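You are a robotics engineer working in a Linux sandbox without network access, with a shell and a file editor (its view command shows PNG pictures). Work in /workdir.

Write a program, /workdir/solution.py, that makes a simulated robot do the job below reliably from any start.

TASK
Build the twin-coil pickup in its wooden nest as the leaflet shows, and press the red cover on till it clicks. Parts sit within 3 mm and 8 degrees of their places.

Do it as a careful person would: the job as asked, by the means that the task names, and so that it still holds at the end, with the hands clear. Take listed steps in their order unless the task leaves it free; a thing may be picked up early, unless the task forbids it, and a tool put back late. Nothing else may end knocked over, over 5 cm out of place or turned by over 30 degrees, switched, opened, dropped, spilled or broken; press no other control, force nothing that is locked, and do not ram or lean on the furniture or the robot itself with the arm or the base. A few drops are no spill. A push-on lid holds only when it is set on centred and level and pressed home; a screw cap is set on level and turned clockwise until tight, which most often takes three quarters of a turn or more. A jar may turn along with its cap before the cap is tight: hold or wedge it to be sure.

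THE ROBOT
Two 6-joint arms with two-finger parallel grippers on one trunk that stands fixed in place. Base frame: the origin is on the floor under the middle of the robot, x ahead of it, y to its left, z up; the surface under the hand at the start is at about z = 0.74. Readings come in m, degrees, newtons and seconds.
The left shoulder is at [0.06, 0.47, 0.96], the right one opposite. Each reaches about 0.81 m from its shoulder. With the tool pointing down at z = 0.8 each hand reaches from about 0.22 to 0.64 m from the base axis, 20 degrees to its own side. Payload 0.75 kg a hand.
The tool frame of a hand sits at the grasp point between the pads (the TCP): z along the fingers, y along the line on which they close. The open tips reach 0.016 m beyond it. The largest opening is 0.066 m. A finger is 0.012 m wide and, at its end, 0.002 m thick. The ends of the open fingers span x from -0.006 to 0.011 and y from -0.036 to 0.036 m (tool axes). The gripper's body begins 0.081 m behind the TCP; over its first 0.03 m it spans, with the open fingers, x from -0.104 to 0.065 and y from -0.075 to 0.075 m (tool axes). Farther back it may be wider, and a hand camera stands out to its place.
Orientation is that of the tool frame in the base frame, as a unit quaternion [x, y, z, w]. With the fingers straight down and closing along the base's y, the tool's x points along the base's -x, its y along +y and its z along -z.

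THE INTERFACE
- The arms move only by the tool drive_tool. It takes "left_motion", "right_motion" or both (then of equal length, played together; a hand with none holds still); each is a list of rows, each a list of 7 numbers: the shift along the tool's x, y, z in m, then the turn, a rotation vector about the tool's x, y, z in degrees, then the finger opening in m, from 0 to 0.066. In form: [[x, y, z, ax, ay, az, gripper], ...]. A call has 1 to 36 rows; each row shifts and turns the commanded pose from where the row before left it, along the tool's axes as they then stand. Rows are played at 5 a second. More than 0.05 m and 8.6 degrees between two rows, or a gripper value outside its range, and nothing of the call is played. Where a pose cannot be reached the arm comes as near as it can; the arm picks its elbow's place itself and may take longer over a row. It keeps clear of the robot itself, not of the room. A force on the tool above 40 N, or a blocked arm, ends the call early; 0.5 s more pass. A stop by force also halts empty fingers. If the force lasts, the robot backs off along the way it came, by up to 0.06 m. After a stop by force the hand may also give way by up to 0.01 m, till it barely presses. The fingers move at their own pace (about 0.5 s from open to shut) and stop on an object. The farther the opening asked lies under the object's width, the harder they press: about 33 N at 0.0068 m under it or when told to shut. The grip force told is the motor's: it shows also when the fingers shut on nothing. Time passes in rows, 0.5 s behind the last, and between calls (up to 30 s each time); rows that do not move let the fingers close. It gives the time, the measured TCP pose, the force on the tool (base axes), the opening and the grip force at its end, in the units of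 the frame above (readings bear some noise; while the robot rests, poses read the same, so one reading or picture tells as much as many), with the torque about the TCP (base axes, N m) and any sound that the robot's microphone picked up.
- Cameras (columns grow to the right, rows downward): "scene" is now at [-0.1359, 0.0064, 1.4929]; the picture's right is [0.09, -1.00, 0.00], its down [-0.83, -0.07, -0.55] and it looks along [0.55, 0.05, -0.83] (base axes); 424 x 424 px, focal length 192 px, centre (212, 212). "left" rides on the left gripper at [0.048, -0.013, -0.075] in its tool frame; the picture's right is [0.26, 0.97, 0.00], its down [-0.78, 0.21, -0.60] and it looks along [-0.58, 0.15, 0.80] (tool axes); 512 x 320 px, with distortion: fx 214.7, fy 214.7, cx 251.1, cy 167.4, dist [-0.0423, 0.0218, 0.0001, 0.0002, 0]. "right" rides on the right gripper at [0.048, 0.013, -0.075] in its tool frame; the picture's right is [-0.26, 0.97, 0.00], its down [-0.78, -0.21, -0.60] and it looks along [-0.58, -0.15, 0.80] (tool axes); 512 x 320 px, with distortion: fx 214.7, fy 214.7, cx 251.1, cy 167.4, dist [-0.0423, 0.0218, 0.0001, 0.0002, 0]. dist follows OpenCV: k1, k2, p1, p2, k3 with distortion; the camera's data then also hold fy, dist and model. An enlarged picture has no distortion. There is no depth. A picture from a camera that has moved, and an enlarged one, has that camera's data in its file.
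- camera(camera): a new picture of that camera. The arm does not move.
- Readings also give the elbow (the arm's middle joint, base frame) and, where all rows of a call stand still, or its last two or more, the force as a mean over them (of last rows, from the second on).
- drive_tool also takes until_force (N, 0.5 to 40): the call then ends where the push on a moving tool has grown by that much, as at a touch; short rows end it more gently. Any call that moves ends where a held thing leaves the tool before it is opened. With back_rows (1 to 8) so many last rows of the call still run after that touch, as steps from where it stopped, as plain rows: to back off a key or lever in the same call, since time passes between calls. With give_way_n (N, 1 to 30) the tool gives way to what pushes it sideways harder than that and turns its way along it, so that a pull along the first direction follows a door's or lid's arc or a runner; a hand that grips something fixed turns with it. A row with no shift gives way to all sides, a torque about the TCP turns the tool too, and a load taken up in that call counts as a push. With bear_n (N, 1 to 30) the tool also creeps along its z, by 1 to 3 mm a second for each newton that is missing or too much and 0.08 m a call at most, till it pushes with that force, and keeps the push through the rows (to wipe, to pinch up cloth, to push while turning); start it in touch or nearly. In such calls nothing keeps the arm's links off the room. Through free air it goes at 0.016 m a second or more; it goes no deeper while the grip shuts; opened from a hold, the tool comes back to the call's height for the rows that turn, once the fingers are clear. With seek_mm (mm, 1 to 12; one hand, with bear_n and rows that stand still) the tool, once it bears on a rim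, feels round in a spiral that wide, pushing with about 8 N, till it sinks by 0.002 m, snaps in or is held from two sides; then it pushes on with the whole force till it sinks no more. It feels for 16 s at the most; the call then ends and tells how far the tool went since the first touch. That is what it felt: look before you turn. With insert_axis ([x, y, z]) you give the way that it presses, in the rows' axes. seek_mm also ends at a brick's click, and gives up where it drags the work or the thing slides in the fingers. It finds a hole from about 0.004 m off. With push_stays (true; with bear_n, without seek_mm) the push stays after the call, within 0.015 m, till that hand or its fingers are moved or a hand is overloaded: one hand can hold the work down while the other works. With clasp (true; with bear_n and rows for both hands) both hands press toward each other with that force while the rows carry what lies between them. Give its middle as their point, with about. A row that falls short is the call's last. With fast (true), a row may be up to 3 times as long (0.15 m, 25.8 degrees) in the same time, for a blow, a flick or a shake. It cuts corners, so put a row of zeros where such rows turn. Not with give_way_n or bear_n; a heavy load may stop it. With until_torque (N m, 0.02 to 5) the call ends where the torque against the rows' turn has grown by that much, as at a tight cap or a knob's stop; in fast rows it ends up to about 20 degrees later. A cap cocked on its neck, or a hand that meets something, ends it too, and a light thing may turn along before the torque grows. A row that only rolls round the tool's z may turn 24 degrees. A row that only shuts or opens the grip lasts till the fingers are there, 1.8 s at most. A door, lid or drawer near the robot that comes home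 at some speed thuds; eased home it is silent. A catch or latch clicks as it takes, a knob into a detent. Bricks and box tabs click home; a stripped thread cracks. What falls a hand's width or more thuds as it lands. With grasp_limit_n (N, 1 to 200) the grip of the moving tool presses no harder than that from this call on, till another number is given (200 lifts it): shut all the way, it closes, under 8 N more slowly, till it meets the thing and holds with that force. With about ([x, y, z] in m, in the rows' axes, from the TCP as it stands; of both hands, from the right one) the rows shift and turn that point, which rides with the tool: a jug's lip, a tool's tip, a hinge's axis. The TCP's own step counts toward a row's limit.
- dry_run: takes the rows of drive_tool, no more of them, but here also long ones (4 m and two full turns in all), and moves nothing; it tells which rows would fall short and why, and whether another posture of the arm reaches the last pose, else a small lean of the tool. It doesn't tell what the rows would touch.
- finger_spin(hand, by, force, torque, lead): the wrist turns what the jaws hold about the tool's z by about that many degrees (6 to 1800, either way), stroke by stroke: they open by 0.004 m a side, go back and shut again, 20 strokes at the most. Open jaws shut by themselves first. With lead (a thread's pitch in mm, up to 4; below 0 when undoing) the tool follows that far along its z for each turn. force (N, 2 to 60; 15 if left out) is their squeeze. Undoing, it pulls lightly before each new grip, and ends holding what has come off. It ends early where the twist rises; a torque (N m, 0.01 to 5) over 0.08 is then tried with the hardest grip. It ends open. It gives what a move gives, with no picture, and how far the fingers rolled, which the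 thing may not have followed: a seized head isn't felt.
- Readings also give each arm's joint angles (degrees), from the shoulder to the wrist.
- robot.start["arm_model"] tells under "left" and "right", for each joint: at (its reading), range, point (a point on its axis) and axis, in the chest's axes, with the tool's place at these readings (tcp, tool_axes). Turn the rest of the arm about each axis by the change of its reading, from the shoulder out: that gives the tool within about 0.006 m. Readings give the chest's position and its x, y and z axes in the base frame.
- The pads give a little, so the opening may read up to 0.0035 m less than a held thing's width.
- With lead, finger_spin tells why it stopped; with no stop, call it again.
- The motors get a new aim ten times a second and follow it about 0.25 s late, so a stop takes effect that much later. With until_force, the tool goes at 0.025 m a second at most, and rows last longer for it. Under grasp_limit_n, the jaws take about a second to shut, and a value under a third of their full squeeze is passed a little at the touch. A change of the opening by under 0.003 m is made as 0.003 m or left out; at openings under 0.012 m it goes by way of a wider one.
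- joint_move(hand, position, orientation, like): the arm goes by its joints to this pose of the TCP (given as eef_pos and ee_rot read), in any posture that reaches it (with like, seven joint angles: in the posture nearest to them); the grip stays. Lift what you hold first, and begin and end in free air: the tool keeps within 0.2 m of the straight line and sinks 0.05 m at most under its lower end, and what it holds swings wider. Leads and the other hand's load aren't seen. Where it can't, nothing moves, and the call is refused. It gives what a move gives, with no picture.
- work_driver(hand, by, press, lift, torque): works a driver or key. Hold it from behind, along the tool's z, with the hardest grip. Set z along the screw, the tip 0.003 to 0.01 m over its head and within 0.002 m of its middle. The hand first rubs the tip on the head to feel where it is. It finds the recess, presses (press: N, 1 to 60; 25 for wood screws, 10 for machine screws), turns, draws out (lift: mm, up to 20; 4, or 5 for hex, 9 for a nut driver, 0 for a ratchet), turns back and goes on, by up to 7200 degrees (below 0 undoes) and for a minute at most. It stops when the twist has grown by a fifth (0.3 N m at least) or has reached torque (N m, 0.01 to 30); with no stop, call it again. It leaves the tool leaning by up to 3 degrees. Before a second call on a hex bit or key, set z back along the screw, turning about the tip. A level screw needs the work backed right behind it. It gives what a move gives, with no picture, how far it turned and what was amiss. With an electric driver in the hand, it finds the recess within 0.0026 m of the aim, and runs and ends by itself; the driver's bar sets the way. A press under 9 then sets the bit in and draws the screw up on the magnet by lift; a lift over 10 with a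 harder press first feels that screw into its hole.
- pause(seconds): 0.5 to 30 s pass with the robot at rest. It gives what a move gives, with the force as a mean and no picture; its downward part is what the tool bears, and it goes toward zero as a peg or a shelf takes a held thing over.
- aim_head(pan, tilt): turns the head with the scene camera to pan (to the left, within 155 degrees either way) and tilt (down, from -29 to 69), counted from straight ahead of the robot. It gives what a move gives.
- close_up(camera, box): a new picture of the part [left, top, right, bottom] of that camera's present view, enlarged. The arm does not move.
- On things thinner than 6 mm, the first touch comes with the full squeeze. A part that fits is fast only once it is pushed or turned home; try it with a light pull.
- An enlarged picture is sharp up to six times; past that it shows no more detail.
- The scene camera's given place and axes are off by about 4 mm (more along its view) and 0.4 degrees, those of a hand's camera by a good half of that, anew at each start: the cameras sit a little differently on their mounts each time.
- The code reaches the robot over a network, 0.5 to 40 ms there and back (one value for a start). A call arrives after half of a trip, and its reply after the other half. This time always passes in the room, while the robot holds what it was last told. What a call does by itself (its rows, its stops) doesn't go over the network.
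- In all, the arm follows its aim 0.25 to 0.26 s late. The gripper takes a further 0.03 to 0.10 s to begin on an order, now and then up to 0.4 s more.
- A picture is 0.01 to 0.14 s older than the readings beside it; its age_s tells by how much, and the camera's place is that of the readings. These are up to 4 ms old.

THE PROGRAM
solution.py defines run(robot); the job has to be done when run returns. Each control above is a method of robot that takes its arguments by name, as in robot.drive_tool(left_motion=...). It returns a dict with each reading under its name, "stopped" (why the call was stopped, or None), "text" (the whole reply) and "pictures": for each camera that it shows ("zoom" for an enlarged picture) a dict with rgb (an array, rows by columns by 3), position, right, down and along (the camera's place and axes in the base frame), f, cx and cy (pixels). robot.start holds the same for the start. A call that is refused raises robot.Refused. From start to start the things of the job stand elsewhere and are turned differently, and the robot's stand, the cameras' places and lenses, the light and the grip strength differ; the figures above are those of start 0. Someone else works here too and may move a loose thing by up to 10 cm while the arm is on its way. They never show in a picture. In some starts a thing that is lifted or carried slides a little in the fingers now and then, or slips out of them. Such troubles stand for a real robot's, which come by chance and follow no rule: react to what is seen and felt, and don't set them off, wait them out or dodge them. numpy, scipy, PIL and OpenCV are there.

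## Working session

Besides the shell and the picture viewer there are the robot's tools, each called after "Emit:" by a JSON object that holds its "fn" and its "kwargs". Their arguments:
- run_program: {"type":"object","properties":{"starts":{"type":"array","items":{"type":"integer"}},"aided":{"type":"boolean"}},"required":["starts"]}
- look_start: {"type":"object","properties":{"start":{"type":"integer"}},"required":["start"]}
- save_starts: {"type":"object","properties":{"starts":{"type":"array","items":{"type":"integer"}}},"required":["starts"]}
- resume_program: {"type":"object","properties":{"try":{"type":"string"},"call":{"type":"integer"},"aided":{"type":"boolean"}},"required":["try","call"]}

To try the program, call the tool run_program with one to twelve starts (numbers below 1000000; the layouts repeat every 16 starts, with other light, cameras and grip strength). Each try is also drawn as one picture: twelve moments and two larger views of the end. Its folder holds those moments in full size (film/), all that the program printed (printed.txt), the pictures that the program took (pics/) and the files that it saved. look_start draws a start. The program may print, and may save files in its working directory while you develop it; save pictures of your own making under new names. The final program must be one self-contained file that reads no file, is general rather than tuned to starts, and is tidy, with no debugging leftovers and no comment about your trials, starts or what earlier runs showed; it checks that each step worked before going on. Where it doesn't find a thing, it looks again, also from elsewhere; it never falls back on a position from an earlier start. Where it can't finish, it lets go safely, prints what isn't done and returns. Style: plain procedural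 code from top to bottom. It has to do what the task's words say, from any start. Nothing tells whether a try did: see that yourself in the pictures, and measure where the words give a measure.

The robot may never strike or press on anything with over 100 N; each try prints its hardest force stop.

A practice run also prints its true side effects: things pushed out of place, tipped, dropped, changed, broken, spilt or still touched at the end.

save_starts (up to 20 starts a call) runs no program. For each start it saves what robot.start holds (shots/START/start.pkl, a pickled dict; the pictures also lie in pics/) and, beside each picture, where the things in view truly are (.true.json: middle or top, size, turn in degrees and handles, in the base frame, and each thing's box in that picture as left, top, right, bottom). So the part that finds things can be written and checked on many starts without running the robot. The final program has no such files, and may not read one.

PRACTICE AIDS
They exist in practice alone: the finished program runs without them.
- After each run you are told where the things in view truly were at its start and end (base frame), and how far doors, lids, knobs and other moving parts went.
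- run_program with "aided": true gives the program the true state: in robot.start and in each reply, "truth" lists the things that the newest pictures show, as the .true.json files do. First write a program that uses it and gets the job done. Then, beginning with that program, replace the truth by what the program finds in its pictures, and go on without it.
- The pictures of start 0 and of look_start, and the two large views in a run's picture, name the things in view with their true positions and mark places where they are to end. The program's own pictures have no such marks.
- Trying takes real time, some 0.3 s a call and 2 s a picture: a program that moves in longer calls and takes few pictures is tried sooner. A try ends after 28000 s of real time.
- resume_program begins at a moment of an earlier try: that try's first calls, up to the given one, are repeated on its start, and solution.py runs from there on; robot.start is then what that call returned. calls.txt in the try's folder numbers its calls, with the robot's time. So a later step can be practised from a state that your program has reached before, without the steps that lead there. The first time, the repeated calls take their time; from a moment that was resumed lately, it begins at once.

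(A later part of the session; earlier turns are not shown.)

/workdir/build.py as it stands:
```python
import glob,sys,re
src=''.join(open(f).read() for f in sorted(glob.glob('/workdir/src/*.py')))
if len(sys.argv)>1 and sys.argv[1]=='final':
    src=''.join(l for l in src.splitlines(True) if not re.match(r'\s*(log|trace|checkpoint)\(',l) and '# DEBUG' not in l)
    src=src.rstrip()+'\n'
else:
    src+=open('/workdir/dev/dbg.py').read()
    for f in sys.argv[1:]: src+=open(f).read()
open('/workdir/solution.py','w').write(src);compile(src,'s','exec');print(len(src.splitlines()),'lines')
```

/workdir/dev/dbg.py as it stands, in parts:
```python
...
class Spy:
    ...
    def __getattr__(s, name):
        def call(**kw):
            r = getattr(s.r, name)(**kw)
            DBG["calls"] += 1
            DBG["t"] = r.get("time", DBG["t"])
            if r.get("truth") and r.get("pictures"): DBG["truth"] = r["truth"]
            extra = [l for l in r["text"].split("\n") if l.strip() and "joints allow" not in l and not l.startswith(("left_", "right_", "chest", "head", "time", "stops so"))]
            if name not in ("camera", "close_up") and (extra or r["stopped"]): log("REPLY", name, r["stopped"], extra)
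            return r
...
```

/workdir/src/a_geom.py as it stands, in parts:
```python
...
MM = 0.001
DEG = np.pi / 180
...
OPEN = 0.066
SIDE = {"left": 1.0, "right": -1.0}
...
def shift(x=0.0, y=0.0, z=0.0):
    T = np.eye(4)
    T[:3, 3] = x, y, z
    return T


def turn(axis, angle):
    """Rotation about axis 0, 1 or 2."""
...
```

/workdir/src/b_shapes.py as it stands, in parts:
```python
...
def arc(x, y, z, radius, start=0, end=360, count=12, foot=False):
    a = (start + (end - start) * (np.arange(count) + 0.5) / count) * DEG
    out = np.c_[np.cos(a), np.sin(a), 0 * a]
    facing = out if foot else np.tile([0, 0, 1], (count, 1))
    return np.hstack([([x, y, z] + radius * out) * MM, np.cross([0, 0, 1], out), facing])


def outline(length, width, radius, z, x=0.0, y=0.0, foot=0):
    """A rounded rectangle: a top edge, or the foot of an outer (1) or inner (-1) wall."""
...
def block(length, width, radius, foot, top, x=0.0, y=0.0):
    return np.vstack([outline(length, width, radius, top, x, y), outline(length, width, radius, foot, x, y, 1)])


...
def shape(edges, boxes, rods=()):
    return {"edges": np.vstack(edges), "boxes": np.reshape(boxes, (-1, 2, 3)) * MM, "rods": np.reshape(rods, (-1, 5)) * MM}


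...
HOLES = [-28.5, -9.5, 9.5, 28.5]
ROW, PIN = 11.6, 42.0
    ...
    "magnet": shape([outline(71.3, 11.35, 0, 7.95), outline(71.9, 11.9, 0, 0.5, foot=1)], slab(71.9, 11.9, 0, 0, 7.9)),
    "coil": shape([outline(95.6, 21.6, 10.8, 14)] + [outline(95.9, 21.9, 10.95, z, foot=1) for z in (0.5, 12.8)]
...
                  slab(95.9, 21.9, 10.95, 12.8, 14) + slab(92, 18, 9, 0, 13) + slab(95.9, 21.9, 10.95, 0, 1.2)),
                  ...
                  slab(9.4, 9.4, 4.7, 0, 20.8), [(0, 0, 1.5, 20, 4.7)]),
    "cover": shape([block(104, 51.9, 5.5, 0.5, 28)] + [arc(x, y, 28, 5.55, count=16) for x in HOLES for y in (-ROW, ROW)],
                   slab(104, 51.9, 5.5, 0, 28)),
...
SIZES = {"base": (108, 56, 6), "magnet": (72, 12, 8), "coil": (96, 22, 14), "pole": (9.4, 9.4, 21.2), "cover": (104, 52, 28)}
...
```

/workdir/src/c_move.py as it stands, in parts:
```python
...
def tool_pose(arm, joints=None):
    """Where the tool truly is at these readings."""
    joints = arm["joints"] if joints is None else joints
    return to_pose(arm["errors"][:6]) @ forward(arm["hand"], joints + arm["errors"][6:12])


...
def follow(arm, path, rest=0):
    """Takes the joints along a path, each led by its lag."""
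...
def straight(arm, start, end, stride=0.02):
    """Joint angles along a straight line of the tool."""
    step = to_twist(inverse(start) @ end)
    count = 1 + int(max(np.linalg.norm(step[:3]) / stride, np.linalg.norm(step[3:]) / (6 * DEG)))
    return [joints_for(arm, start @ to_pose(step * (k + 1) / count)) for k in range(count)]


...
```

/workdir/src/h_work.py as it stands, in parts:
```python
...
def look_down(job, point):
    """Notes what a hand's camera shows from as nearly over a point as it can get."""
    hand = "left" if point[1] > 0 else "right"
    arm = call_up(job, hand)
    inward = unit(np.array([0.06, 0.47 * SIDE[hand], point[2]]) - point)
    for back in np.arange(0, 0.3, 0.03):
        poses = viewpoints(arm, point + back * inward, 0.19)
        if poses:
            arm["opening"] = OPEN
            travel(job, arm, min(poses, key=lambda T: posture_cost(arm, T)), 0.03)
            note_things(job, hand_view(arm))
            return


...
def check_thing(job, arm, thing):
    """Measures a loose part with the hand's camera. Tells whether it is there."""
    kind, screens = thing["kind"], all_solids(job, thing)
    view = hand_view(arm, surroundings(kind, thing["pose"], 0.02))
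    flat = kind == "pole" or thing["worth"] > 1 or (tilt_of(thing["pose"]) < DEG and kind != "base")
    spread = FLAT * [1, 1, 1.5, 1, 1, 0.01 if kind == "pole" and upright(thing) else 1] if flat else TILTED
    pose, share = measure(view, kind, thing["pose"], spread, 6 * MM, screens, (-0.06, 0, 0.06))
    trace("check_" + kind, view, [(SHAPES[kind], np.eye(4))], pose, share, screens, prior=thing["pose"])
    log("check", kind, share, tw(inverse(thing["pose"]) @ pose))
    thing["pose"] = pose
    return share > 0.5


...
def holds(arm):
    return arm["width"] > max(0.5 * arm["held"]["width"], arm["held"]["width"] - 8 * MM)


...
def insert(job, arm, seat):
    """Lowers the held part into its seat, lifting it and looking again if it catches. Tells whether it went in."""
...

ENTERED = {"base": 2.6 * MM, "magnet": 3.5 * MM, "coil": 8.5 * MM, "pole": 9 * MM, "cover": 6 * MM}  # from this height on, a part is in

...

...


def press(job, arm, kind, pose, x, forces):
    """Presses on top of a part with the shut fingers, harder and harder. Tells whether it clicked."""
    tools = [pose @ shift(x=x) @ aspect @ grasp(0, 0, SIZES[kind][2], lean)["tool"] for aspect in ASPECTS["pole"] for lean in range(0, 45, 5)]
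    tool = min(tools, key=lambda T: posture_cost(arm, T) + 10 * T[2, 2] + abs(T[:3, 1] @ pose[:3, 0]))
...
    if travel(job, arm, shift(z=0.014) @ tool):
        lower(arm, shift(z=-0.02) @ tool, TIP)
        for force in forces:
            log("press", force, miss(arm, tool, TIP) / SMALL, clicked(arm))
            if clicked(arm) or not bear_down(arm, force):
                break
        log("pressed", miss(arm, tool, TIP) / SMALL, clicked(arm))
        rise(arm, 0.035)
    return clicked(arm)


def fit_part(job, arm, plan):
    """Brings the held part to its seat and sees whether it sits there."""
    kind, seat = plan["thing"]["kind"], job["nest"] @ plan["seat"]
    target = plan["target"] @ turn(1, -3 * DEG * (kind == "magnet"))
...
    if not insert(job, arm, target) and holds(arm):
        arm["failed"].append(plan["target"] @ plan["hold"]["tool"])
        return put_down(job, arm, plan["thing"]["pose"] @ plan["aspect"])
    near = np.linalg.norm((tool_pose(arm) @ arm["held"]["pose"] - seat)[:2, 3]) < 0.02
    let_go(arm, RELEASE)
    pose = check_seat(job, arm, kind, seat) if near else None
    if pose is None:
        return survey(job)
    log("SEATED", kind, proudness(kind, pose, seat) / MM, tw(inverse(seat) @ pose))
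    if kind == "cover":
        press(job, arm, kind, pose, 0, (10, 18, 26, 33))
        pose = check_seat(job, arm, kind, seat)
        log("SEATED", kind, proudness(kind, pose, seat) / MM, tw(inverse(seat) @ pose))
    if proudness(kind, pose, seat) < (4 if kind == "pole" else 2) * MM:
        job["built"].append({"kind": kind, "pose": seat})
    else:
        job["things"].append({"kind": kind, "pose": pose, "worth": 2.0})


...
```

```bash
cd /workdir && python3 - <<'E'
p='src/b_shapes.py';s=open(p).read()
s=s.replace('''shape([block(95.9, 21.9, 10.95, 12.8, 14), outline(95.9, 21.9, 10.95, 0.5, foot=1)]
                  + [arc(x, 0, 14, 5.0, count=16) for x in HOLES] + [arc(x, 0, 14, 2.4) for x in (-PIN, PIN)],''','''shape([outline(95.6, 21.6, 10.8, 14)] + [outline(95.9, 21.9, 10.95, z, foot=1) for z in (0.5, 12.8)]
                  + [arc(x, 0, 14, 5.35, count=16) for x in HOLES] + [arc(x, 0, 14, 2.75) for x in (-PIN, PIN)],''')
s=s.replace("arc(x, y, 28, 5.3, count=16)","arc(x, y, 28, 5.55, count=16)")
open(p,'w').write(s)
p='src/h_work.py';s=open(p).read()
s=s.replace('"magnet": 2.9 * MM','"magnet": 3.5 * MM').replace('turn(1, -3.5 * DEG *','turn(1, -3 * DEG *')
s=s.replace('''    arm["opening"] = min(OPEN, SIZES[kind][1] * MM + 0.035)
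    for step in (0.0,) if kind == "pole" else (0.0, -0.045):
        follow(arm, straight(arm, tool_pose(arm), shift(step, 0, 0.01) @ above), rest=1)''','''    arm["opening"] = OPEN
    for step in (0.0,) if kind == "pole" else (0.02, -0.025):
        follow(arm, straight(arm, tool_pose(arm), shift(z=0.01) @ above @ shift(y=step * SIDE[arm["hand"]])), rest=2)''')
s=s.replace('flat = kind == "pole" or (tilt_of','flat = kind == "pole" or thing["worth"] > 1 or (tilt_of')
s=s.replace('"click" in arm["heard"]','clicked(arm)').replace('''    arm.update(opening=0, heard="")''','''    arm["opening"] = 0''')
s=s.replace('''def press(job''','''def clicked(arm):
    return "snap" in arm["heard"] or "click" in arm["heard"]


def press(job''')
s=s.replace('''    if not insert(job, arm, target) and holds(arm):''','''    arm["heard"] = ""
    if not insert(job, arm, target) and holds(arm):''')
open(p,'w').write(s)
p='dev/dbg.py';s=open(p).read()
s=s.replace('"head", "time"))]','"head", "time", "stops so"))]')
open(p,'w').write(s)
E
python3 build.py
```

```text
1553 lines
```

Emit:
{"fn": "run_program", "kwargs": {"starts": [0,1,7,11], "aided": true}}

```text
start 0: the program ran to its end; ended at 745 s after 468 calls; force stops 0; side effects: none; picture: runs/022_start0/film.png
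truly, at the start (base frame, m): green pickup base middle [0.358, -0.019, 0.762], turned -92.0 degrees; grey bar magnet middle [0.298, -0.211, 0.744], turned -68.0 degrees; wound coil middle [0.549, -0.199, 0.747], turned -120.0 degrees; grey bar magnet middle [0.478, -0.179, 0.744], turned 65.0 degrees; wound coil middle [0.39, -0.213, 0.747], turned -168.0 degrees; steel pole piece middle [0.509, 0.055, 0.75], turned -70.0 degrees; steel pole piece middle [0.614, 0.176, 0.75], turned 100.0 degrees; steel pole piece middle [0.63, -0.169, 0.75], turned -125.0 degrees; steel pole piece middle [0.418, 0.168, 0.75], turned 98.0 degrees; steel pole piece middle [0.43, 0.027, 0.75], turned -172.0 degrees; steel pole piece middle [0.33, 0.075, 0.75], turned -76.0 degrees; steel pole piece middle [0.366, 0.162, 0.75], turned -156.0 degrees; steel pole piece middle [0.302, 0.164, 0.75], turned -58.0 degrees; red pickup cover middle [0.619, -0.021, 0.754], turned 89.0 degrees; silver knurled nut middle [0.375, 0.255, 0.744], turned -90.0 degrees; silver knurled nut middle [0.435, 0.255, 0.744], turned -90.0 degrees
truly, at the end (base frame, m): green pickup base middle [0.481, -0.054, 0.766], turned -90.0 degrees; wound coil middle [0.469, -0.055, 0.771], turned -89.0 degrees; grey bar magnet middle [0.492, -0.054, 0.76], turned 89.0 degrees; wound coil middle [0.492, -0.055, 0.771], turned 90.0 degrees; steel pole piece middle [0.492, -0.083, 0.774], turned -135.0 degrees; steel pole piece middle [0.492, -0.026, 0.774], turned 105.0 degrees; steel pole piece middle [0.469, -0.064, 0.774], turned -166.0 degrees; steel pole piece middle [0.469, -0.026, 0.774], turned 163.0 degrees; steel pole piece middle [0.492, -0.064, 0.774], turned 76.0 degrees; steel pole piece middle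 [0.469, -0.083, 0.774], turned -165.0 degrees; steel pole piece middle [0.469, -0.045, 0.774], turned -70.0 degrees; steel pole piece middle [0.492, -0.045, 0.774], turned 105.0 degrees; red pickup cover middle [0.481, -0.054, 0.77], turned 90.0 degrees; tapered control panel middle [0.37, 0.4, 0.751], turned -90.0 degrees; brown carton left bottom flap middle [0.378, -0.565, 0.748], turned to 0.0 degrees (shut 90.0, open 0.0); brown carton front bottom flap middle [0.374, -0.595, 0.742], turned to 0.0 degrees (shut 90.0, open 0.0)
truly, parts that move: brown carton left bottom flap turns from 90 (shut) to 0 (open) degrees: 0 at the start, 0 to 0 on the way, 0 at the end; brown carton front bottom flap turns from 90 (shut) to 0 (open) degrees: 0 at the start, 0 to 0 on the way, 0 at the end

start 1: the program ran to its end; ended at 965 s after 511 calls; force stops 0; side effects: none; picture: runs/022_start1/film.png
truly, at the start (base frame, m): green pickup base middle [0.312, 0.178, 0.752], turned 143.0 degrees; grey bar magnet middle [0.363, -0.001, 0.744], turned 68.0 degrees; wound coil middle [0.417, -0.194, 0.747], turned -90.0 degrees; grey bar magnet middle [0.354, -0.211, 0.744], turned -97.0 degrees; wound coil middle [0.532, -0.228, 0.747], turned 162.0 degrees; steel pole piece middle [0.562, 0.192, 0.75], turned -31.0 degrees; steel pole piece middle [0.354, -0.117, 0.75], turned -140.0 degrees; steel pole piece middle [0.616, 0.059, 0.75], turned 62.0 degrees; steel pole piece middle [0.373, -0.205, 0.745], turned 80.0 degrees; steel pole piece middle [0.586, 0.025, 0.75], turned 106.0 degrees; red pickup cover middle [0.568, -0.104, 0.754], turned 92.0 degrees; silver knurled nut middle [0.325, 0.255, 0.744], turned -90.0 degrees; silver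 knurled nut middle [0.385, 0.255, 0.744], turned -90.0 degrees; silver knurled nut middle [0.445, 0.255, 0.744], turned -90.0 degrees; red jack nut middle [0.505, 0.255, 0.744], turned -90.0 degrees; tapered control panel middle [0.32, 0.4, 0.751], turned -90.0 degrees
truly, at the end (base frame, m): green pickup base middle [0.431, -0.054, 0.766], turned -90.0 degrees; grey bar magnet middle [0.443, -0.054, 0.76], turned 90.0 degrees; wound coil middle [0.42, -0.054, 0.771], turned -90.0 degrees; grey bar magnet middle [0.419, -0.054, 0.76], turned 90.0 degrees; wound coil middle [0.442, -0.054, 0.771], turned -90.0 degrees; steel pole piece middle [0.419, -0.063, 0.774], turned -13.0 degrees; steel pole piece middle [0.442, -0.064, 0.774], turned 16.0 degrees; steel pole piece middle [0.419, -0.082, 0.774], turned 48.0 degrees; steel pole piece middle [0.419, -0.025, 0.774], turned 0.0 degrees; steel pole piece middle [0.442, -0.083, 0.774], turned -165.0 degrees; steel pole piece middle [0.42, -0.044, 0.774], turned 62.0 degrees; steel pole piece middle [0.443, -0.045, 0.774], turned -152.0 degrees; steel pole piece middle [0.443, -0.026, 0.774], turned -28.0 degrees; red pickup cover middle [0.431, -0.054, 0.77], turned 90.0 degrees; tapered control panel middle [0.32, 0.4, 0.751], turned -90.0 degrees; brown carton left bottom flap middle [0.328, -0.565, 0.748], turned to 0.0 degrees (shut 90.0, open 0.0)
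truly, parts that move: brown carton left bottom flap turns from 90 (shut) to 0 (open) degrees: 0 at the start, 0 to 0 on the way, 0 at the end; brown carton front bottom flap turns from 90 (shut) to 0 (open) degrees: 0 at the start, 0 to 0 on the way, 0 at the end; brown carton left wall turns from 90 (shut) to 0 (open) degrees: 2 at the start, 2 to 2 on the way, 2 at the end; brown carton left top flap turns from 90 (shut) to 0 (open) degrees: 0 at the start, 0 to 0 on the way, 0 at the end

start 7: the program ran to its end; ended at 775 s after 473 calls; force stops 0; side effects: none; picture: runs/022_start7/film.png
truly, at the start (base frame, m): green pickup base middle [0.391, 0.226, 0.758], turned -129.0 degrees; grey bar magnet middle [0.459, 0.035, 0.744], turned -159.0 degrees; wound coil middle [0.539, -0.192, 0.747], turned -21.0 degrees; grey bar magnet middle [0.424, -0.215, 0.744], turned -27.0 degrees; wound coil middle [0.348, 0.023, 0.747], turned 13.0 degrees; steel pole piece middle [0.36, -0.151, 0.75], turned -34.0 degrees; steel pole piece middle [0.378, 0.125, 0.745], turned -87.0 degrees; steel pole piece middle [0.318, 0.095, 0.75], turned 171.0 degrees; steel pole piece middle [0.59, 0.045, 0.75], turned 123.0 degrees; steel pole piece middle [0.634, 0.103, 0.75], turned -2.0 degrees; steel pole piece middle [0.417, -0.165, 0.75], turned 139.0 degrees; steel pole piece middle [0.537, -0.08, 0.75], turned -101.0 degrees; red pickup cover middle [0.598, -0.061, 0.754], turned 99.0 degrees; silver knurled nut middle [0.375, 0.255, 0.744], turned -90.0 degrees; red tape gun middle [0.489, -0.378, 0.769], turned 5.0 degrees; silver knurled nut middle [0.495, 0.255, 0.744], turned -90.0 degrees
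truly, at the end (base frame, m): green pickup base middle [0.481, -0.054, 0.766], turned 90.0 degrees; grey bar magnet middle [0.469, -0.054, 0.76], turned -90.0 degrees; wound coil middle [0.469, -0.054, 0.771], turned 90.0 degrees; grey bar magnet middle [0.492, -0.054, 0.76], turned 90.0 degrees; wound coil middle [0.493, -0.055, 0.771], turned 90.0 degrees; steel pole piece middle [0.469, -0.083, 0.774], turned -139.0 degrees; steel pole piece middle [0.493, -0.026, 0.774], turned -44.0 degrees; steel pole piece middle [0.492, -0.064, 0.774], turned 105.0 degrees; steel pole piece middle [0.47, -0.045, 0.774], turned 93.0 degrees; steel pole piece middle [0.47, -0.026, 0.774], turned -33.0 degrees; steel pole piece middle [0.47, -0.064, 0.774], turned 137.0 degrees; steel pole piece middle [0.493, -0.045, 0.774], turned -45.0 degrees; steel pole piece middle [0.493, -0.083, 0.774], turned -105.0 degrees; red pickup cover middle [0.481, -0.054, 0.77], turned 90.0 degrees; tapered control panel middle [0.37, 0.4, 0.751], turned -90.0 degrees; brown carton left bottom flap middle [0.378, -0.565, 0.748], turned to 0.0 degrees (shut 90.0, open 0.0)
truly, parts that move: brown carton left bottom flap turns from 90 (shut) to 0 (open) degrees: 0 at the start, 0 to 0 on the way, 0 at the end; brown carton front bottom flap turns from 90 (shut) to 0 (open) degrees: 0 at the start, 0 to 0 on the way, 0 at the end; brown carton left wall turns from 90 (shut) to 0 (open) degrees: 2 at the start, 2 to 2 on the way, 2 at the end

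start 11: the program ran to its end; ended at 700 s after 451 calls; force stops 0; side effects: none; picture: runs/022_start11/film.png
truly, at the start (base frame, m): green pickup base middle [0.601, 0.114, 0.752], turned -100.0 degrees; grey bar magnet middle [0.56, -0.254, 0.744], turned 155.0 degrees; wound coil middle [0.369, -0.235, 0.747], turned -65.0 degrees; grey bar magnet middle [0.379, 0.025, 0.744], turned 38.0 degrees; wound coil middle [0.532, -0.159, 0.747], turned 24.0 degrees; steel pole piece middle [0.319, -0.027, 0.75], turned 17.0 degrees; steel pole piece middle [0.306, 0.105, 0.75], turned -70.0 degrees; steel pole piece middle [0.632, -0.212, 0.75], turned -2.0 degrees; steel pole piece middle [0.35, 0.084, 0.75], turned 6.0 degrees; steel pole piece middle [0.378, -0.141, 0.75], turned 67.0 degrees; steel pole piece middle [0.333, -0.123, 0.75], turned 164.0 degrees; steel pole piece middle [0.429, -0.156, 0.75], turned 78.0 degrees; steel pole piece middle [0.394, -0.052, 0.75], turned -163.0 degrees; red pickup cover middle [0.582, -0.016, 0.754], turned -93.0 degrees; silver knurled nut middle [0.375, 0.255, 0.744], turned -90.0 degrees; silver knurled nut middle [0.435, 0.255, 0.744], turned -90.0 degrees
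truly, at the end (base frame, m): green pickup base middle [0.48, -0.054, 0.766], turned -90.0 degrees; wound coil middle [0.491, -0.054, 0.771], turned -90.0 degrees; grey bar magnet middle [0.468, -0.055, 0.76], turned 90.0 degrees; wound coil middle [0.468, -0.055, 0.771], turned 90.0 degrees; steel pole piece middle [0.491, -0.026, 0.774], turned -87.0 degrees; steel pole piece middle [0.467, -0.027, 0.774], turned -165.0 degrees; steel pole piece middle [0.491, -0.083, 0.774], turned -8.0 degrees; steel pole piece middle [0.468, -0.083, 0.774], turned -15.0 degrees; steel pole piece middle [0.468, -0.064, 0.774], turned 103.0 degrees; steel pole piece middle [0.491, -0.045, 0.774], turned -152.0 degrees; steel pole piece middle [0.491, -0.064, 0.774], turned -15.0 degrees; steel pole piece middle [0.468, -0.045, 0.774], turned -171.0 degrees; red pickup cover middle [0.48, -0.054, 0.77], turned -90.0 degrees; tapered control panel middle [0.37, 0.4, 0.751], turned -90.0 degrees; brown carton left bottom flap middle [0.378, -0.565, 0.748], turned to 0.0 degrees (shut 90.0, open 0.0); brown carton front bottom flap middle [0.374, -0.595, 0.742], turned to 0.0 degrees (shut 90.0, open 0.0)
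truly, parts that move: brown carton left bottom flap turns from 90 (shut) to 0 (open) degrees: 0 at the start, 0 to 0 on the way, 0 at the end; brown carton front bottom flap turns from 90 (shut) to 0 (open) degrees: 0 at the start, 0 to 0 on the way, 0 at the end
```

```bash
cd /workdir; cat > dev/sum.py <<'E'
import sys,glob,re
num=lambda s:[float(x) for x in re.findall(r'-?\d+\.?\d*(?:e[-+]\d+)?|inf',s)]
for d in sorted(glob.glob(f'/workdir/runs/{sys.argv[1]}*'),key=lambda d:(d.split('_')[0],int(d.split('start')[1].split('_')[0]))):
    L=[re.sub(r' +',' ',l.strip()).replace('[ ','[') for l in open(d+'/out.txt')];o=[];pk={};ns=0;plan=''
    for l in L:
        if '] ' not in l: continue
        h,b=l.split('] ',1);h=h[1:].split()[0];n=num(b);w=b.split();bad=False
        if w[0]=='PLAN':
            if plan: o.append('unfinished '+plan)
            plan=h+' '+b;bad='aside' in b or n[9]>6
        elif w[0]=='insert': pk[w[1]]=pk.get(w[1],'')+w[2];plan=''
        elif w[0]=='put': plan='';bad='False' in b
        elif w[0]=='SEATED': bad=abs(n[0])>(2.2 if w[1] in('pole','cover') else 1.2)
        elif w[0]=='check': bad=n[0]<.7 or max(map(abs,n[1:]))>3.5
        elif w[0]=='held': bad=n[0]<.7 or max(map(abs,n[1:]))>3
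        elif w[0] in('seat','after'): bad=n[0]<.6
        elif w[0]=='grip': bad=n[0]>1 or max(map(abs,n[2:5]))>2.5
        elif w[0]=='survey': ns+=1;bad=ns>1 or b.count('(')!=14;b=f"survey {b.count('(')} min worth {min(n[3::4] or [0])}"
        elif w[0]=='calibrated': bad=n[0]<6 or n[1]<6;b=b[:24]
        elif w[0] in('REPLY','by','joint_move'): bad='heard: snap' not in b
        elif w[0]=='press': pk['press']=pk.get('press','')+w[-1][0]
        elif w[0] not in('step','CHECKPOINT','nest','pressed'): bad=True
        if bad: o.append(h+' '+b[:125])
    print('==',d.split('/')[-1],L[-1].split(']')[0][1:],' '.join(f'{k[:3]}:{v}' for k,v in pk.items()),open(d+'/printed.txt').read()[-300:].strip())
    for x in o[:int(sys.argv[2]) if len(sys.argv)>2 else 16]: print('  ',x[:140])
E
python3 dev/sum.py 022
```

```text
== 022_start0 467 740s bas:0 mag:00 coi:001 pol:000001000 cov:0 pre:FT 
   178 check pole 0.61 [0.14 0.09 -0.07 0.02 0.02 0. ]
   201 check pole 0.59 [0.16 -0.24 -0.02 0. 0.02 -0. ]
   336 grip 9.01 width 23.5 [-0.28 -1.68 -9.01] [-0.28 -1.68 -9.01 -0.06 0.52 -0.41]
   unfinished 328 PLAN pole [498. 51. 751.] right [9. 0. 0. 40. 0. 0.] cost 1.75 [-28.5 -11.6]
   343 grip 23.33 width 18.4 [-2.17 -0.91 -23.33] [-2.17 -0.91 -23.33 -0.45 0.22 0.24]
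   unfinished 337 PLAN pole [498. 51. 751.] right [9. 0. 0. 45. 0. 0.] cost 2.37 [-28.5 -11.6]
   397 PLAN cover [608. -24. 754.] right [52. 32. 0. 35. -13. 18.] cost 12.93 aside
   423 check cover 0.99 [-4.09 2.23 -0.31 -0.02 -0.01 -7.02]
   unfinished 420 PLAN cover [599. -49. 754.] right [52. 0. 0. 40. 0. 0.] cost 0.77 [0. 0.]
   434 seat base 0.0 [0. 0. 0. 0. 0. 0.]
   452 seat base 0.0 [0. 0. 0. 0. 0. 0.]
   454 seat base 0.0 [0.52 1.84 0.01 -0. -0. -0.18]
   465 seat base 0.0 [0. 0. 0. 0. 0. 0.]
   467 seat base 0.0 [-0.1 1.13 -0. -0. -0. -0. ]
== 022_start1 510 961s bas:0 mag:00 coi:00 pol:01000010010 cov:0 pre:FT 
   277 check pole 0.58 [0.06 -1.02 -0. 0. 0. 0. ]
   332 check pole 0.63 [0.05 0.66 0.57 0.05 -0.01 0. ]
   361 PLAN pole [494. -16. 745.] right [9. 0. 0. 75. 0. 0.] cost 11.29 aside
   386 check pole 0.1 [-0.22 -0.65 -4.86 4.41 -1.18 0. ]
   391 survey 4 min worth 0.57
   unfinished 383 PLAN pole [517. -32. 745.] left [9. 0. 0. 55. 0. 0.] cost 4.33 [-9.5 -11.6]
   394 check pole 0.2 [5.94 -2.87 0.02 -0. 0. -0. ]
   399 survey 5 min worth 0.52
   unfinished 391 PLAN pole [578. -8. 751.] right [9. 0. 0. 40. 0. 0.] cost 0.89 [-9.5 -11.6]
   402 check pole 0.21 [4.96 -6.91 0. 0. 0. -0. ]
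   407 survey 5 min worth 0.52
   unfinished 399 PLAN pole [578. -8. 751.] left [9. 0. 0. 40. 0. 0.] cost 0.96 [-9.5 -11.6]
   410 check pole 0.11 [1.72 -0.13 -0. -0. 0. -0. ]
   415 survey 4 min worth 0.57
   unfinished 407 PLAN pole [578. -8. 751.] left [9. 0. 0. 40. 0. 0.] cost 1.0 [-9.5 -11.6]
   418 check pole 0.29 [6.43 -2.66 0.01 -0. 0. 0. ]
== 022_start7 472 771s bas:0 mag:00 coi:00 pol:0000000012 cov:0 pre:FT 
   406 PLAN cover [592. -66. 754.] right [52. 32. 0. 35. 0. 18.] cost 12.32 aside
   428 check cover 0.99 [-3.16 4.24 -0.06 -0. -0.09 -0.38]
   unfinished 426 PLAN cover [604. -50. 754.] right [52. 0. 0. 40. 0. 0.] cost 1.4 [0. 0.]
   439 seat base 0.0 [0. 0. 0. 0. 0. 0.]
   458 seat base 0.0 [0. 0. 0. 0. 0. 0.]
   460 seat base 0.0 [-0.48 1.03 -0. -0. 0. 0.17]
   470 seat base 0.0 [0. 0. 0. 0. 0. 0.]
   472 seat base 0.0 [-0.14 1.19 -0.01 -0. -0. 0.06]
== 022_start11 450 696s bas:0 mag:00 coi:00 pol:00000000 cov:0 pre:FT 
   44 PLAN base [606. 110. 743.] left [4. 42. 12. 30. 30. 0.] cost 8.46 aside
   106 held 0.65 [-4.14 0.48 -1.72 0.01 -2.4 -0.59]
   382 PLAN cover [588. -20. 754.] right [52. 32. 0. 43. 0. 6.] cost 8.03 aside
   417 seat base 0.0 [0. 0. 0. 0. 0. 0.]
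   435 seat base 0.0 [0. 0. 0. 0. 0. 0.]
   437 seat base 0.0 [0.22 1.45 0.03 -0. -0. -0.22]
   448 seat base 0.0 [0. 0. 0. 0. 0. 0.]
```

Emit:
{"fn": "run_program", "kwargs": {"starts": [3,5,6,9,13,14], "aided": true}}

```text
start 3: the program ran to its end; ended at 709 s after 449 calls; force stops 1, the hardest at 40 N; side effects: none; picture: runs/023_start3/film.png
truly, at the start (base frame, m): green pickup base middle [0.34, 0.219, 0.752], turned 48.0 degrees; grey bar magnet middle [0.413, 0.125, 0.744], turned -129.0 degrees; wound coil middle [0.35, -0.103, 0.747], turned -132.0 degrees; grey bar magnet middle [0.48, -0.082, 0.744], turned 159.0 degrees; wound coil middle [0.596, -0.107, 0.747], turned 64.0 degrees; steel pole piece middle [0.327, 0.02, 0.75], turned 55.0 degrees; steel pole piece middle [0.397, 0.0, 0.75], turned -157.0 degrees; steel pole piece middle [0.334, 0.123, 0.75], turned -49.0 degrees; steel pole piece middle [0.46, 0.296, 0.75], turned -36.0 degrees; steel pole piece middle [0.308, -0.019, 0.75], turned 18.0 degrees; steel pole piece middle [0.406, 0.037, 0.75], turned 112.0 degrees; steel pole piece middle [0.6, 0.289, 0.75], turned -60.0 degrees; steel pole piece middle [0.424, -0.147, 0.75], turned -45.0 degrees; red pickup cover middle [0.615, 0.078, 0.754], turned 122.0 degrees; silver knurled nut middle [0.375, 0.355, 0.744], turned -90.0 degrees; silver knurled nut middle [0.435, 0.355, 0.744], turned -90.0 degrees
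truly, at the end (base frame, m): green pickup base middle [0.479, 0.045, 0.766], turned 90.0 degrees; grey bar magnet middle [0.491, 0.045, 0.76], turned -90.0 degrees; wound coil middle [0.491, 0.045, 0.771], turned -89.0 degrees; grey bar magnet middle [0.468, 0.044, 0.76], turned -90.0 degrees; wound coil middle [0.467, 0.045, 0.771], turned 90.0 degrees; steel pole piece middle [0.491, 0.055, 0.774], turned 75.0 degrees; steel pole piece middle [0.491, 0.074, 0.774], turned 136.0 degrees; steel pole piece middle [0.467, 0.054, 0.774], turned -41.0 degrees; steel pole piece middle [0.468, 0.036, 0.774], turned -158.0 degrees; steel pole piece middle [0.491, 0.017, 0.774], turned 43.0 degrees; steel pole piece middle [0.467, 0.074, 0.774], turned 132.0 degrees; steel pole piece middle [0.491, 0.036, 0.774], turned -92.0 degrees; steel pole piece middle [0.468, 0.016, 0.774], turned 15.0 degrees; red pickup cover middle [0.479, 0.045, 0.771], turned 90.0 degrees; tapered control panel middle [0.37, 0.5, 0.751], turned -90.0 degrees; brown carton left bottom flap middle [0.378, -0.465, 0.748], turned to 0.0 degrees (shut 90.0, open 0.0)
truly, parts that move: brown carton left bottom flap turns from 90 (shut) to 0 (open) degrees: 0 at the start, 0 to 0 on the way, 0 at the end; brown carton front bottom flap turns from 90 (shut) to 0 (open) degrees: 0 at the start, 0 to 0 on the way, 0 at the end; brown carton left wall turns from 90 (shut) to 0 (open) degrees: 2 at the start, 2 to 2 on the way, 2 at the end

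start 5: the program ran to its end; ended at 689 s after 449 calls; force stops 0; side effects: none; picture: runs/023_start5/film.png
truly, at the start (base frame, m): green pickup base middle [0.317, -0.173, 0.752], turned -47.0 degrees; grey bar magnet middle [0.287, 0.138, 0.744], turned 104.0 degrees; wound coil middle [0.455, -0.159, 0.747], turned -142.0 degrees; grey bar magnet middle [0.356, -0.118, 0.744], turned -153.0 degrees; wound coil middle [0.568, -0.12, 0.747], turned 111.0 degrees; steel pole piece middle [0.502, 0.193, 0.75], turned -155.0 degrees; steel pole piece middle [0.386, 0.242, 0.75], turned -23.0 degrees; steel pole piece middle [0.3, 0.263, 0.75], turned 171.0 degrees; steel pole piece middle [0.614, 0.17, 0.75], turned -103.0 degrees; steel pole piece middle [0.328, 0.123, 0.75], turned 130.0 degrees; red pickup cover middle [0.545, 0.032, 0.754], turned 81.0 degrees; silver knurled nut middle [0.325, 0.305, 0.744], turned -90.0 degrees; red tape gun middle [0.439, -0.328, 0.769], turned 5.0 degrees; silver knurled nut middle [0.385, 0.305, 0.744], turned -90.0 degrees; silver knurled nut middle [0.445, 0.305, 0.744], turned -90.0 degrees; red jack nut middle [0.505, 0.305, 0.744], turned -90.0 degrees
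truly, at the end (base frame, m): green pickup base middle [0.431, -0.006, 0.766], turned -90.0 degrees; grey bar magnet middle [0.443, -0.006, 0.76], turned -90.0 degrees; wound coil middle [0.419, -0.005, 0.771], turned 90.0 degrees; grey bar magnet middle [0.419, -0.005, 0.76], turned 90.0 degrees; wound coil middle [0.443, -0.006, 0.771], turned 90.0 degrees; steel pole piece middle [0.443, -0.034, 0.774], turned -157.0 degrees; steel pole piece middle [0.443, -0.015, 0.774], turned -19.0 degrees; steel pole piece middle [0.443, 0.023, 0.774], turned -44.0 degrees; steel pole piece middle [0.419, -0.015, 0.774], turned -173.0 degrees; steel pole piece middle [0.419, 0.023, 0.774], turned -135.0 degrees; steel pole piece middle [0.419, -0.034, 0.774], turned -11.0 degrees; steel pole piece middle [0.443, 0.003, 0.774], turned -164.0 degrees; steel pole piece middle [0.419, 0.004, 0.774], turned 136.0 degrees; red pickup cover middle [0.431, -0.006, 0.77], turned 90.0 degrees; tapered control panel middle [0.32, 0.45, 0.751], turned -90.0 degrees; brown carton left bottom flap middle [0.328, -0.515, 0.748], turned to 0.0 degrees (shut 90.0, open 0.0)
truly, parts that move: brown carton left bottom flap turns from 90 (shut) to 0 (open) degrees: 0 at the start, 0 to 0 on the way, 0 at the end; brown carton front bottom flap turns from 90 (shut) to 0 (open) degrees: 0 at the start, 0 to 0 on the way, 0 at the end; brown carton left wall turns from 90 (shut) to 0 (open) degrees: 2 at the start, 2 to 2 on the way, 2 at the end; brown carton left top flap turns from 90 (shut) to 0 (open) degrees: 0 at the start, 0 to 0 on the way, 0 at the end

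start 6: the program ran to its end; ended at 988 s after 513 calls; force stops 0; side effects: none; picture: runs/023_start6/film.png
truly, at the start (base frame, m): green pickup base middle [0.408, -0.189, 0.757], turned 52.0 degrees; grey bar magnet middle [0.68, -0.247, 0.744], turned 146.0 degrees; wound coil middle [0.47, -0.295, 0.747], turned 179.0 degrees; grey bar magnet middle [0.496, -0.027, 0.744], turned 8.0 degrees; wound coil middle [0.596, -0.242, 0.747], turned -81.0 degrees; steel pole piece middle [0.405, 0.031, 0.75], turned -51.0 degrees; steel pole piece middle [0.36, -0.042, 0.75], turned -67.0 degrees; steel pole piece middle [0.419, -0.037, 0.75], turned 90.0 degrees; steel pole piece middle [0.414, -0.008, 0.75], turned -113.0 degrees; steel pole piece middle [0.37, 0.083, 0.75], turned -18.0 degrees; steel pole piece middle [0.385, 0.115, 0.75], turned -18.0 degrees; steel pole piece middle [0.513, -0.02, 0.758], turned 16.0 degrees; steel pole piece middle [0.65, 0.101, 0.75], turned 79.0 degrees; red pickup cover middle [0.675, -0.099, 0.754], turned -88.0 degrees; silver knurled nut middle [0.425, 0.205, 0.744], turned -90.0 degrees; silver knurled nut middle [0.485, 0.205, 0.744], turned -90.0 degrees
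truly, at the end (base frame, m): green pickup base middle [0.529, -0.105, 0.766], turned -90.0 degrees; wound coil middle [0.541, -0.106, 0.771], turned 90.0 degrees; grey bar magnet middle [0.541, -0.105, 0.76], turned 90.0 degrees; wound coil middle [0.518, -0.105, 0.771], turned -89.0 degrees; steel pole piece middle [0.54, -0.115, 0.774], turned -104.0 degrees; steel pole piece middle [0.54, -0.096, 0.774], turned -13.0 degrees; steel pole piece middle [0.541, -0.135, 0.774], turned -134.0 degrees; steel pole piece middle [0.518, -0.077, 0.774], turned -64.0 degrees; steel pole piece middle [0.518, -0.115, 0.774], turned -105.0 degrees; steel pole piece middle [0.518, -0.134, 0.774], turned 2.0 degrees; steel pole piece middle [0.541, -0.077, 0.774], turned 37.0 degrees; red pickup cover middle [0.675, -0.099, 0.754], turned -88.0 degrees; tapered control panel middle [0.42, 0.35, 0.751], turned -90.0 degrees; brown carton left bottom flap middle [0.428, -0.615, 0.748], turned to 0.0 degrees (shut 90.0, open 0.0); brown carton front bottom flap middle [0.424, -0.645, 0.742], turned to 0.0 degrees (shut 90.0, open 0.0); red tape gun middle [0.539, -0.428, 0.769], turned 5.0 degrees
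truly, parts that move: brown carton left bottom flap turns from 90 (shut) to 0 (open) degrees: 0 at the start, 0 to 0 on the way, 0 at the end; brown carton front bottom flap turns from 90 (shut) to 0 (open) degrees: 0 at the start, 0 to 0 on the way, 0 at the end
Not done: cover

start 9: the program ran to its end; ended at 785 s after 470 calls; force stops 0; side effects: none; picture: runs/023_start9/film.png
truly, at the start (base frame, m): green pickup base middle [0.291, 0.175, 0.752], turned -72.0 degrees; grey bar magnet middle [0.351, 0.022, 0.744], turned 89.0 degrees; wound coil middle [0.566, -0.131, 0.747], turned -51.0 degrees; grey bar magnet middle [0.294, -0.132, 0.744], turned -14.0 degrees; wound coil middle [0.428, -0.057, 0.747], turned -5.0 degrees; steel pole piece middle [0.294, -0.109, 0.745], turned 166.0 degrees; steel pole piece middle [0.545, 0.326, 0.75], turned -73.0 degrees; steel pole piece middle [0.307, -0.068, 0.75], turned 29.0 degrees; steel pole piece middle [0.374, 0.306, 0.75], turned 99.0 degrees; steel pole piece middle [0.465, 0.278, 0.75], turned -56.0 degrees; steel pole piece middle [0.55, 0.053, 0.75], turned 17.0 degrees; steel pole piece middle [0.33, 0.024, 0.75], turned -101.0 degrees; steel pole piece middle [0.523, -0.019, 0.75], turned -70.0 degrees; red pickup cover middle [0.577, 0.147, 0.754], turned -120.0 degrees; silver knurled nut middle [0.325, 0.355, 0.744], turned -90.0 degrees; silver knurled nut middle [0.385, 0.355, 0.744], turned -90.0 degrees
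truly, at the end (base frame, m): green pickup base middle [0.431, 0.044, 0.766], turned 90.0 degrees; grey bar magnet middle [0.419, 0.045, 0.76], turned 90.0 degrees; wound coil middle [0.442, 0.045, 0.771], turned 90.0 degrees; wound coil middle [0.419, 0.045, 0.771], turned 90.0 degrees; steel pole piece middle [0.443, 0.035, 0.774], turned 16.0 degrees; steel pole piece middle [0.419, 0.054, 0.774], turned -107.0 degrees; steel pole piece middle [0.419, 0.035, 0.774], turned -73.0 degrees; steel pole piece middle [0.442, 0.054, 0.774], turned -45.0 degrees; steel pole piece middle [0.419, 0.073, 0.774], turned -46.0 degrees; steel pole piece middle [0.442, 0.073, 0.774], turned -15.0 degrees; steel pole piece middle [0.419, 0.016, 0.774], turned 166.0 degrees; steel pole piece middle [0.442, 0.016, 0.774], turned -114.0 degrees; red pickup cover middle [0.431, 0.044, 0.77], turned -90.0 degrees; tapered control panel middle [0.32, 0.5, 0.751], turned -90.0 degrees; brown carton left bottom flap middle [0.328, -0.465, 0.748], turned to 0.0 degrees (shut 90.0, open 0.0); brown carton front bottom flap middle [0.324, -0.495, 0.742], turned to 0.0 degrees (shut 90.0, open 0.0)
truly, parts that move: brown carton left bottom flap turns from 90 (shut) to 0 (open) degrees: 0 at the start, 0 to 0 on the way, 0 at the end; brown carton front bottom flap turns from 90 (shut) to 0 (open) degrees: 0 at the start, 0 to 0 on the way, 0 at the end

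start 13: the program ran to its end; ended at 660 s after 407 calls; force stops 1, the hardest at 50 N; side effects: none; picture: runs/023_start13/film.png
truly, at the start (base frame, m): green pickup base middle [0.313, -0.005, 0.762], turned -90.0 degrees; grey bar magnet middle [0.282, -0.202, 0.744], turned -138.0 degrees; wound coil middle [0.423, -0.163, 0.747], turned 127.0 degrees; grey bar magnet middle [0.292, -0.092, 0.744], turned -178.0 degrees; wound coil middle [0.533, -0.183, 0.747], turned 106.0 degrees; steel pole piece middle [0.489, 0.223, 0.75], turned -94.0 degrees; steel pole piece middle [0.376, -0.009, 0.75], turned 50.0 degrees; steel pole piece middle [0.557, 0.149, 0.75], turned -50.0 degrees; steel pole piece middle [0.439, 0.244, 0.75], turned 153.0 degrees; steel pole piece middle [0.349, -0.088, 0.75], turned -45.0 degrees; steel pole piece middle [0.326, -0.177, 0.745], turned -48.0 degrees; steel pole piece middle [0.381, 0.078, 0.75], turned -87.0 degrees; red pickup cover middle [0.532, 0.023, 0.754], turned 142.0 degrees; red tape gun middle [0.439, -0.328, 0.769], turned 5.0 degrees; silver knurled nut middle [0.325, 0.305, 0.744], turned -90.0 degrees; silver knurled nut middle [0.385, 0.305, 0.744], turned -90.0 degrees
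truly, at the end (base frame, m): green pickup base middle [0.429, -0.004, 0.766], turned -90.0 degrees; wound coil middle [0.44, -0.004, 0.771], turned 90.0 degrees; wound coil middle [0.417, -0.004, 0.771], turned 90.0 degrees; steel pole piece middle [0.417, 0.024, 0.774], turned -105.0 degrees; steel pole piece middle [0.417, -0.014, 0.774], turned 44.0 degrees; steel pole piece middle [0.417, 0.005, 0.774], turned -46.0 degrees; steel pole piece middle [0.44, 0.006, 0.774], turned 36.0 degrees; steel pole piece middle [0.417, -0.033, 0.774], turned -154.0 degrees; steel pole piece middle [0.44, 0.024, 0.774], turned -160.0 degrees; steel pole piece middle [0.44, -0.013, 0.774], turned -15.0 degrees; steel pole piece middle [0.44, -0.033, 0.774], turned -167.0 degrees; red pickup cover middle [0.429, -0.004, 0.77], turned 90.0 degrees; tapered control panel middle [0.32, 0.45, 0.751], turned -90.0 degrees; brown carton left bottom flap middle [0.328, -0.515, 0.748], turned to 0.0 degrees (shut 90.0, open 0.0); brown carton front bottom flap middle [0.324, -0.545, 0.742], turned to 0.0 degrees (shut 90.0, open 0.0); brown carton left wall middle [0.415, -0.515, 0.748], turned to 2.0 degrees (shut 90.0, open 0.0)
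truly, parts that move: brown carton left bottom flap turns from 90 (shut) to 0 (open) degrees: 0 at the start, 0 to 0 on the way, 0 at the end; brown carton front bottom flap turns from 90 (shut) to 0 (open) degrees: 0 at the start, 0 to 0 on the way, 0 at the end; brown carton left wall turns from 90 (shut) to 0 (open) degrees: 2 at the start, 2 to 2 on the way, 2 at the end

start 14: the program ran to its end; ended at 795 s after 508 calls; force stops 0; side effects: none; picture: runs/023_start14/film.png
truly, at the start (base frame, m): green pickup base middle [0.371, -0.004, 0.76], turned -108.0 degrees; grey bar magnet middle [0.365, -0.198, 0.744], turned -112.0 degrees; wound coil middle [0.45, -0.235, 0.747], turned -89.0 degrees; grey bar magnet middle [0.317, -0.018, 0.744], turned -95.0 degrees; wound coil middle [0.595, -0.2, 0.747], turned -123.0 degrees; steel pole piece middle [0.407, -0.145, 0.75], turned -23.0 degrees; steel pole piece middle [0.387, 0.085, 0.75], turned 124.0 degrees; steel pole piece middle [0.581, 0.177, 0.75], turned -17.0 degrees; steel pole piece middle [0.441, 0.203, 0.75], turned 104.0 degrees; steel pole piece middle [0.499, 0.208, 0.75], turned -89.0 degrees; red pickup cover middle [0.59, -0.002, 0.754], turned -85.0 degrees; red tape gun middle [0.489, -0.378, 0.769], turned 5.0 degrees; silver knurled nut middle [0.375, 0.255, 0.744], turned -90.0 degrees; silver knurled nut middle [0.435, 0.255, 0.744], turned -90.0 degrees; silver knurled nut middle [0.495, 0.255, 0.744], turned -90.0 degrees; brown carton left wall middle [0.465, -0.565, 0.748], turned to 2.0 degrees (shut 90.0, open 0.0)
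truly, at the end (base frame, m): green pickup base middle [0.481, -0.054, 0.766], turned -90.0 degrees; grey bar magnet middle [0.47, -0.055, 0.76], turned 90.0 degrees; wound coil middle [0.469, -0.055, 0.771], turned -90.0 degrees; grey bar magnet middle [0.492, -0.054, 0.76], turned -90.0 degrees; wound coil middle [0.492, -0.055, 0.771], turned -90.0 degrees; steel pole piece middle [0.469, -0.083, 0.774], turned -165.0 degrees; steel pole piece middle [0.469, -0.064, 0.774], turned -142.0 degrees; steel pole piece middle [0.492, -0.064, 0.774], turned -176.0 degrees; steel pole piece middle [0.492, -0.045, 0.774], turned -5.0 degrees; steel pole piece middle [0.492, -0.083, 0.774], turned 13.0 degrees; steel pole piece middle [0.469, -0.045, 0.774], turned -167.0 degrees; steel pole piece middle [0.492, -0.026, 0.774], turned -74.0 degrees; steel pole piece middle [0.47, -0.026, 0.774], turned -105.0 degrees; red pickup cover middle [0.481, -0.054, 0.77], turned -90.0 degrees; tapered control panel middle [0.37, 0.4, 0.751], turned -90.0 degrees; brown carton left bottom flap middle [0.378, -0.565, 0.748], turned to 0.0 degrees (shut 90.0, open 0.0)
truly, parts that move: brown carton left wall turns from 90 (shut) to 0 (open) degrees: 2 at the start, 2 to 2 on the way, 2 at the end; brown carton left bottom flap turns from 90 (shut) to 0 (open) degrees: 0 at the start, 0 to 0 on the way, 0 at the end; brown carton front bottom flap turns from 90 (shut) to 0 (open) degrees: 0 at the start, 0 to 0 on the way, 0 at the end; brown carton left top flap turns from 90 (shut) to 0 (open) degrees: 0 at the start, 0 to 0 on the way, 0 at the end
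```

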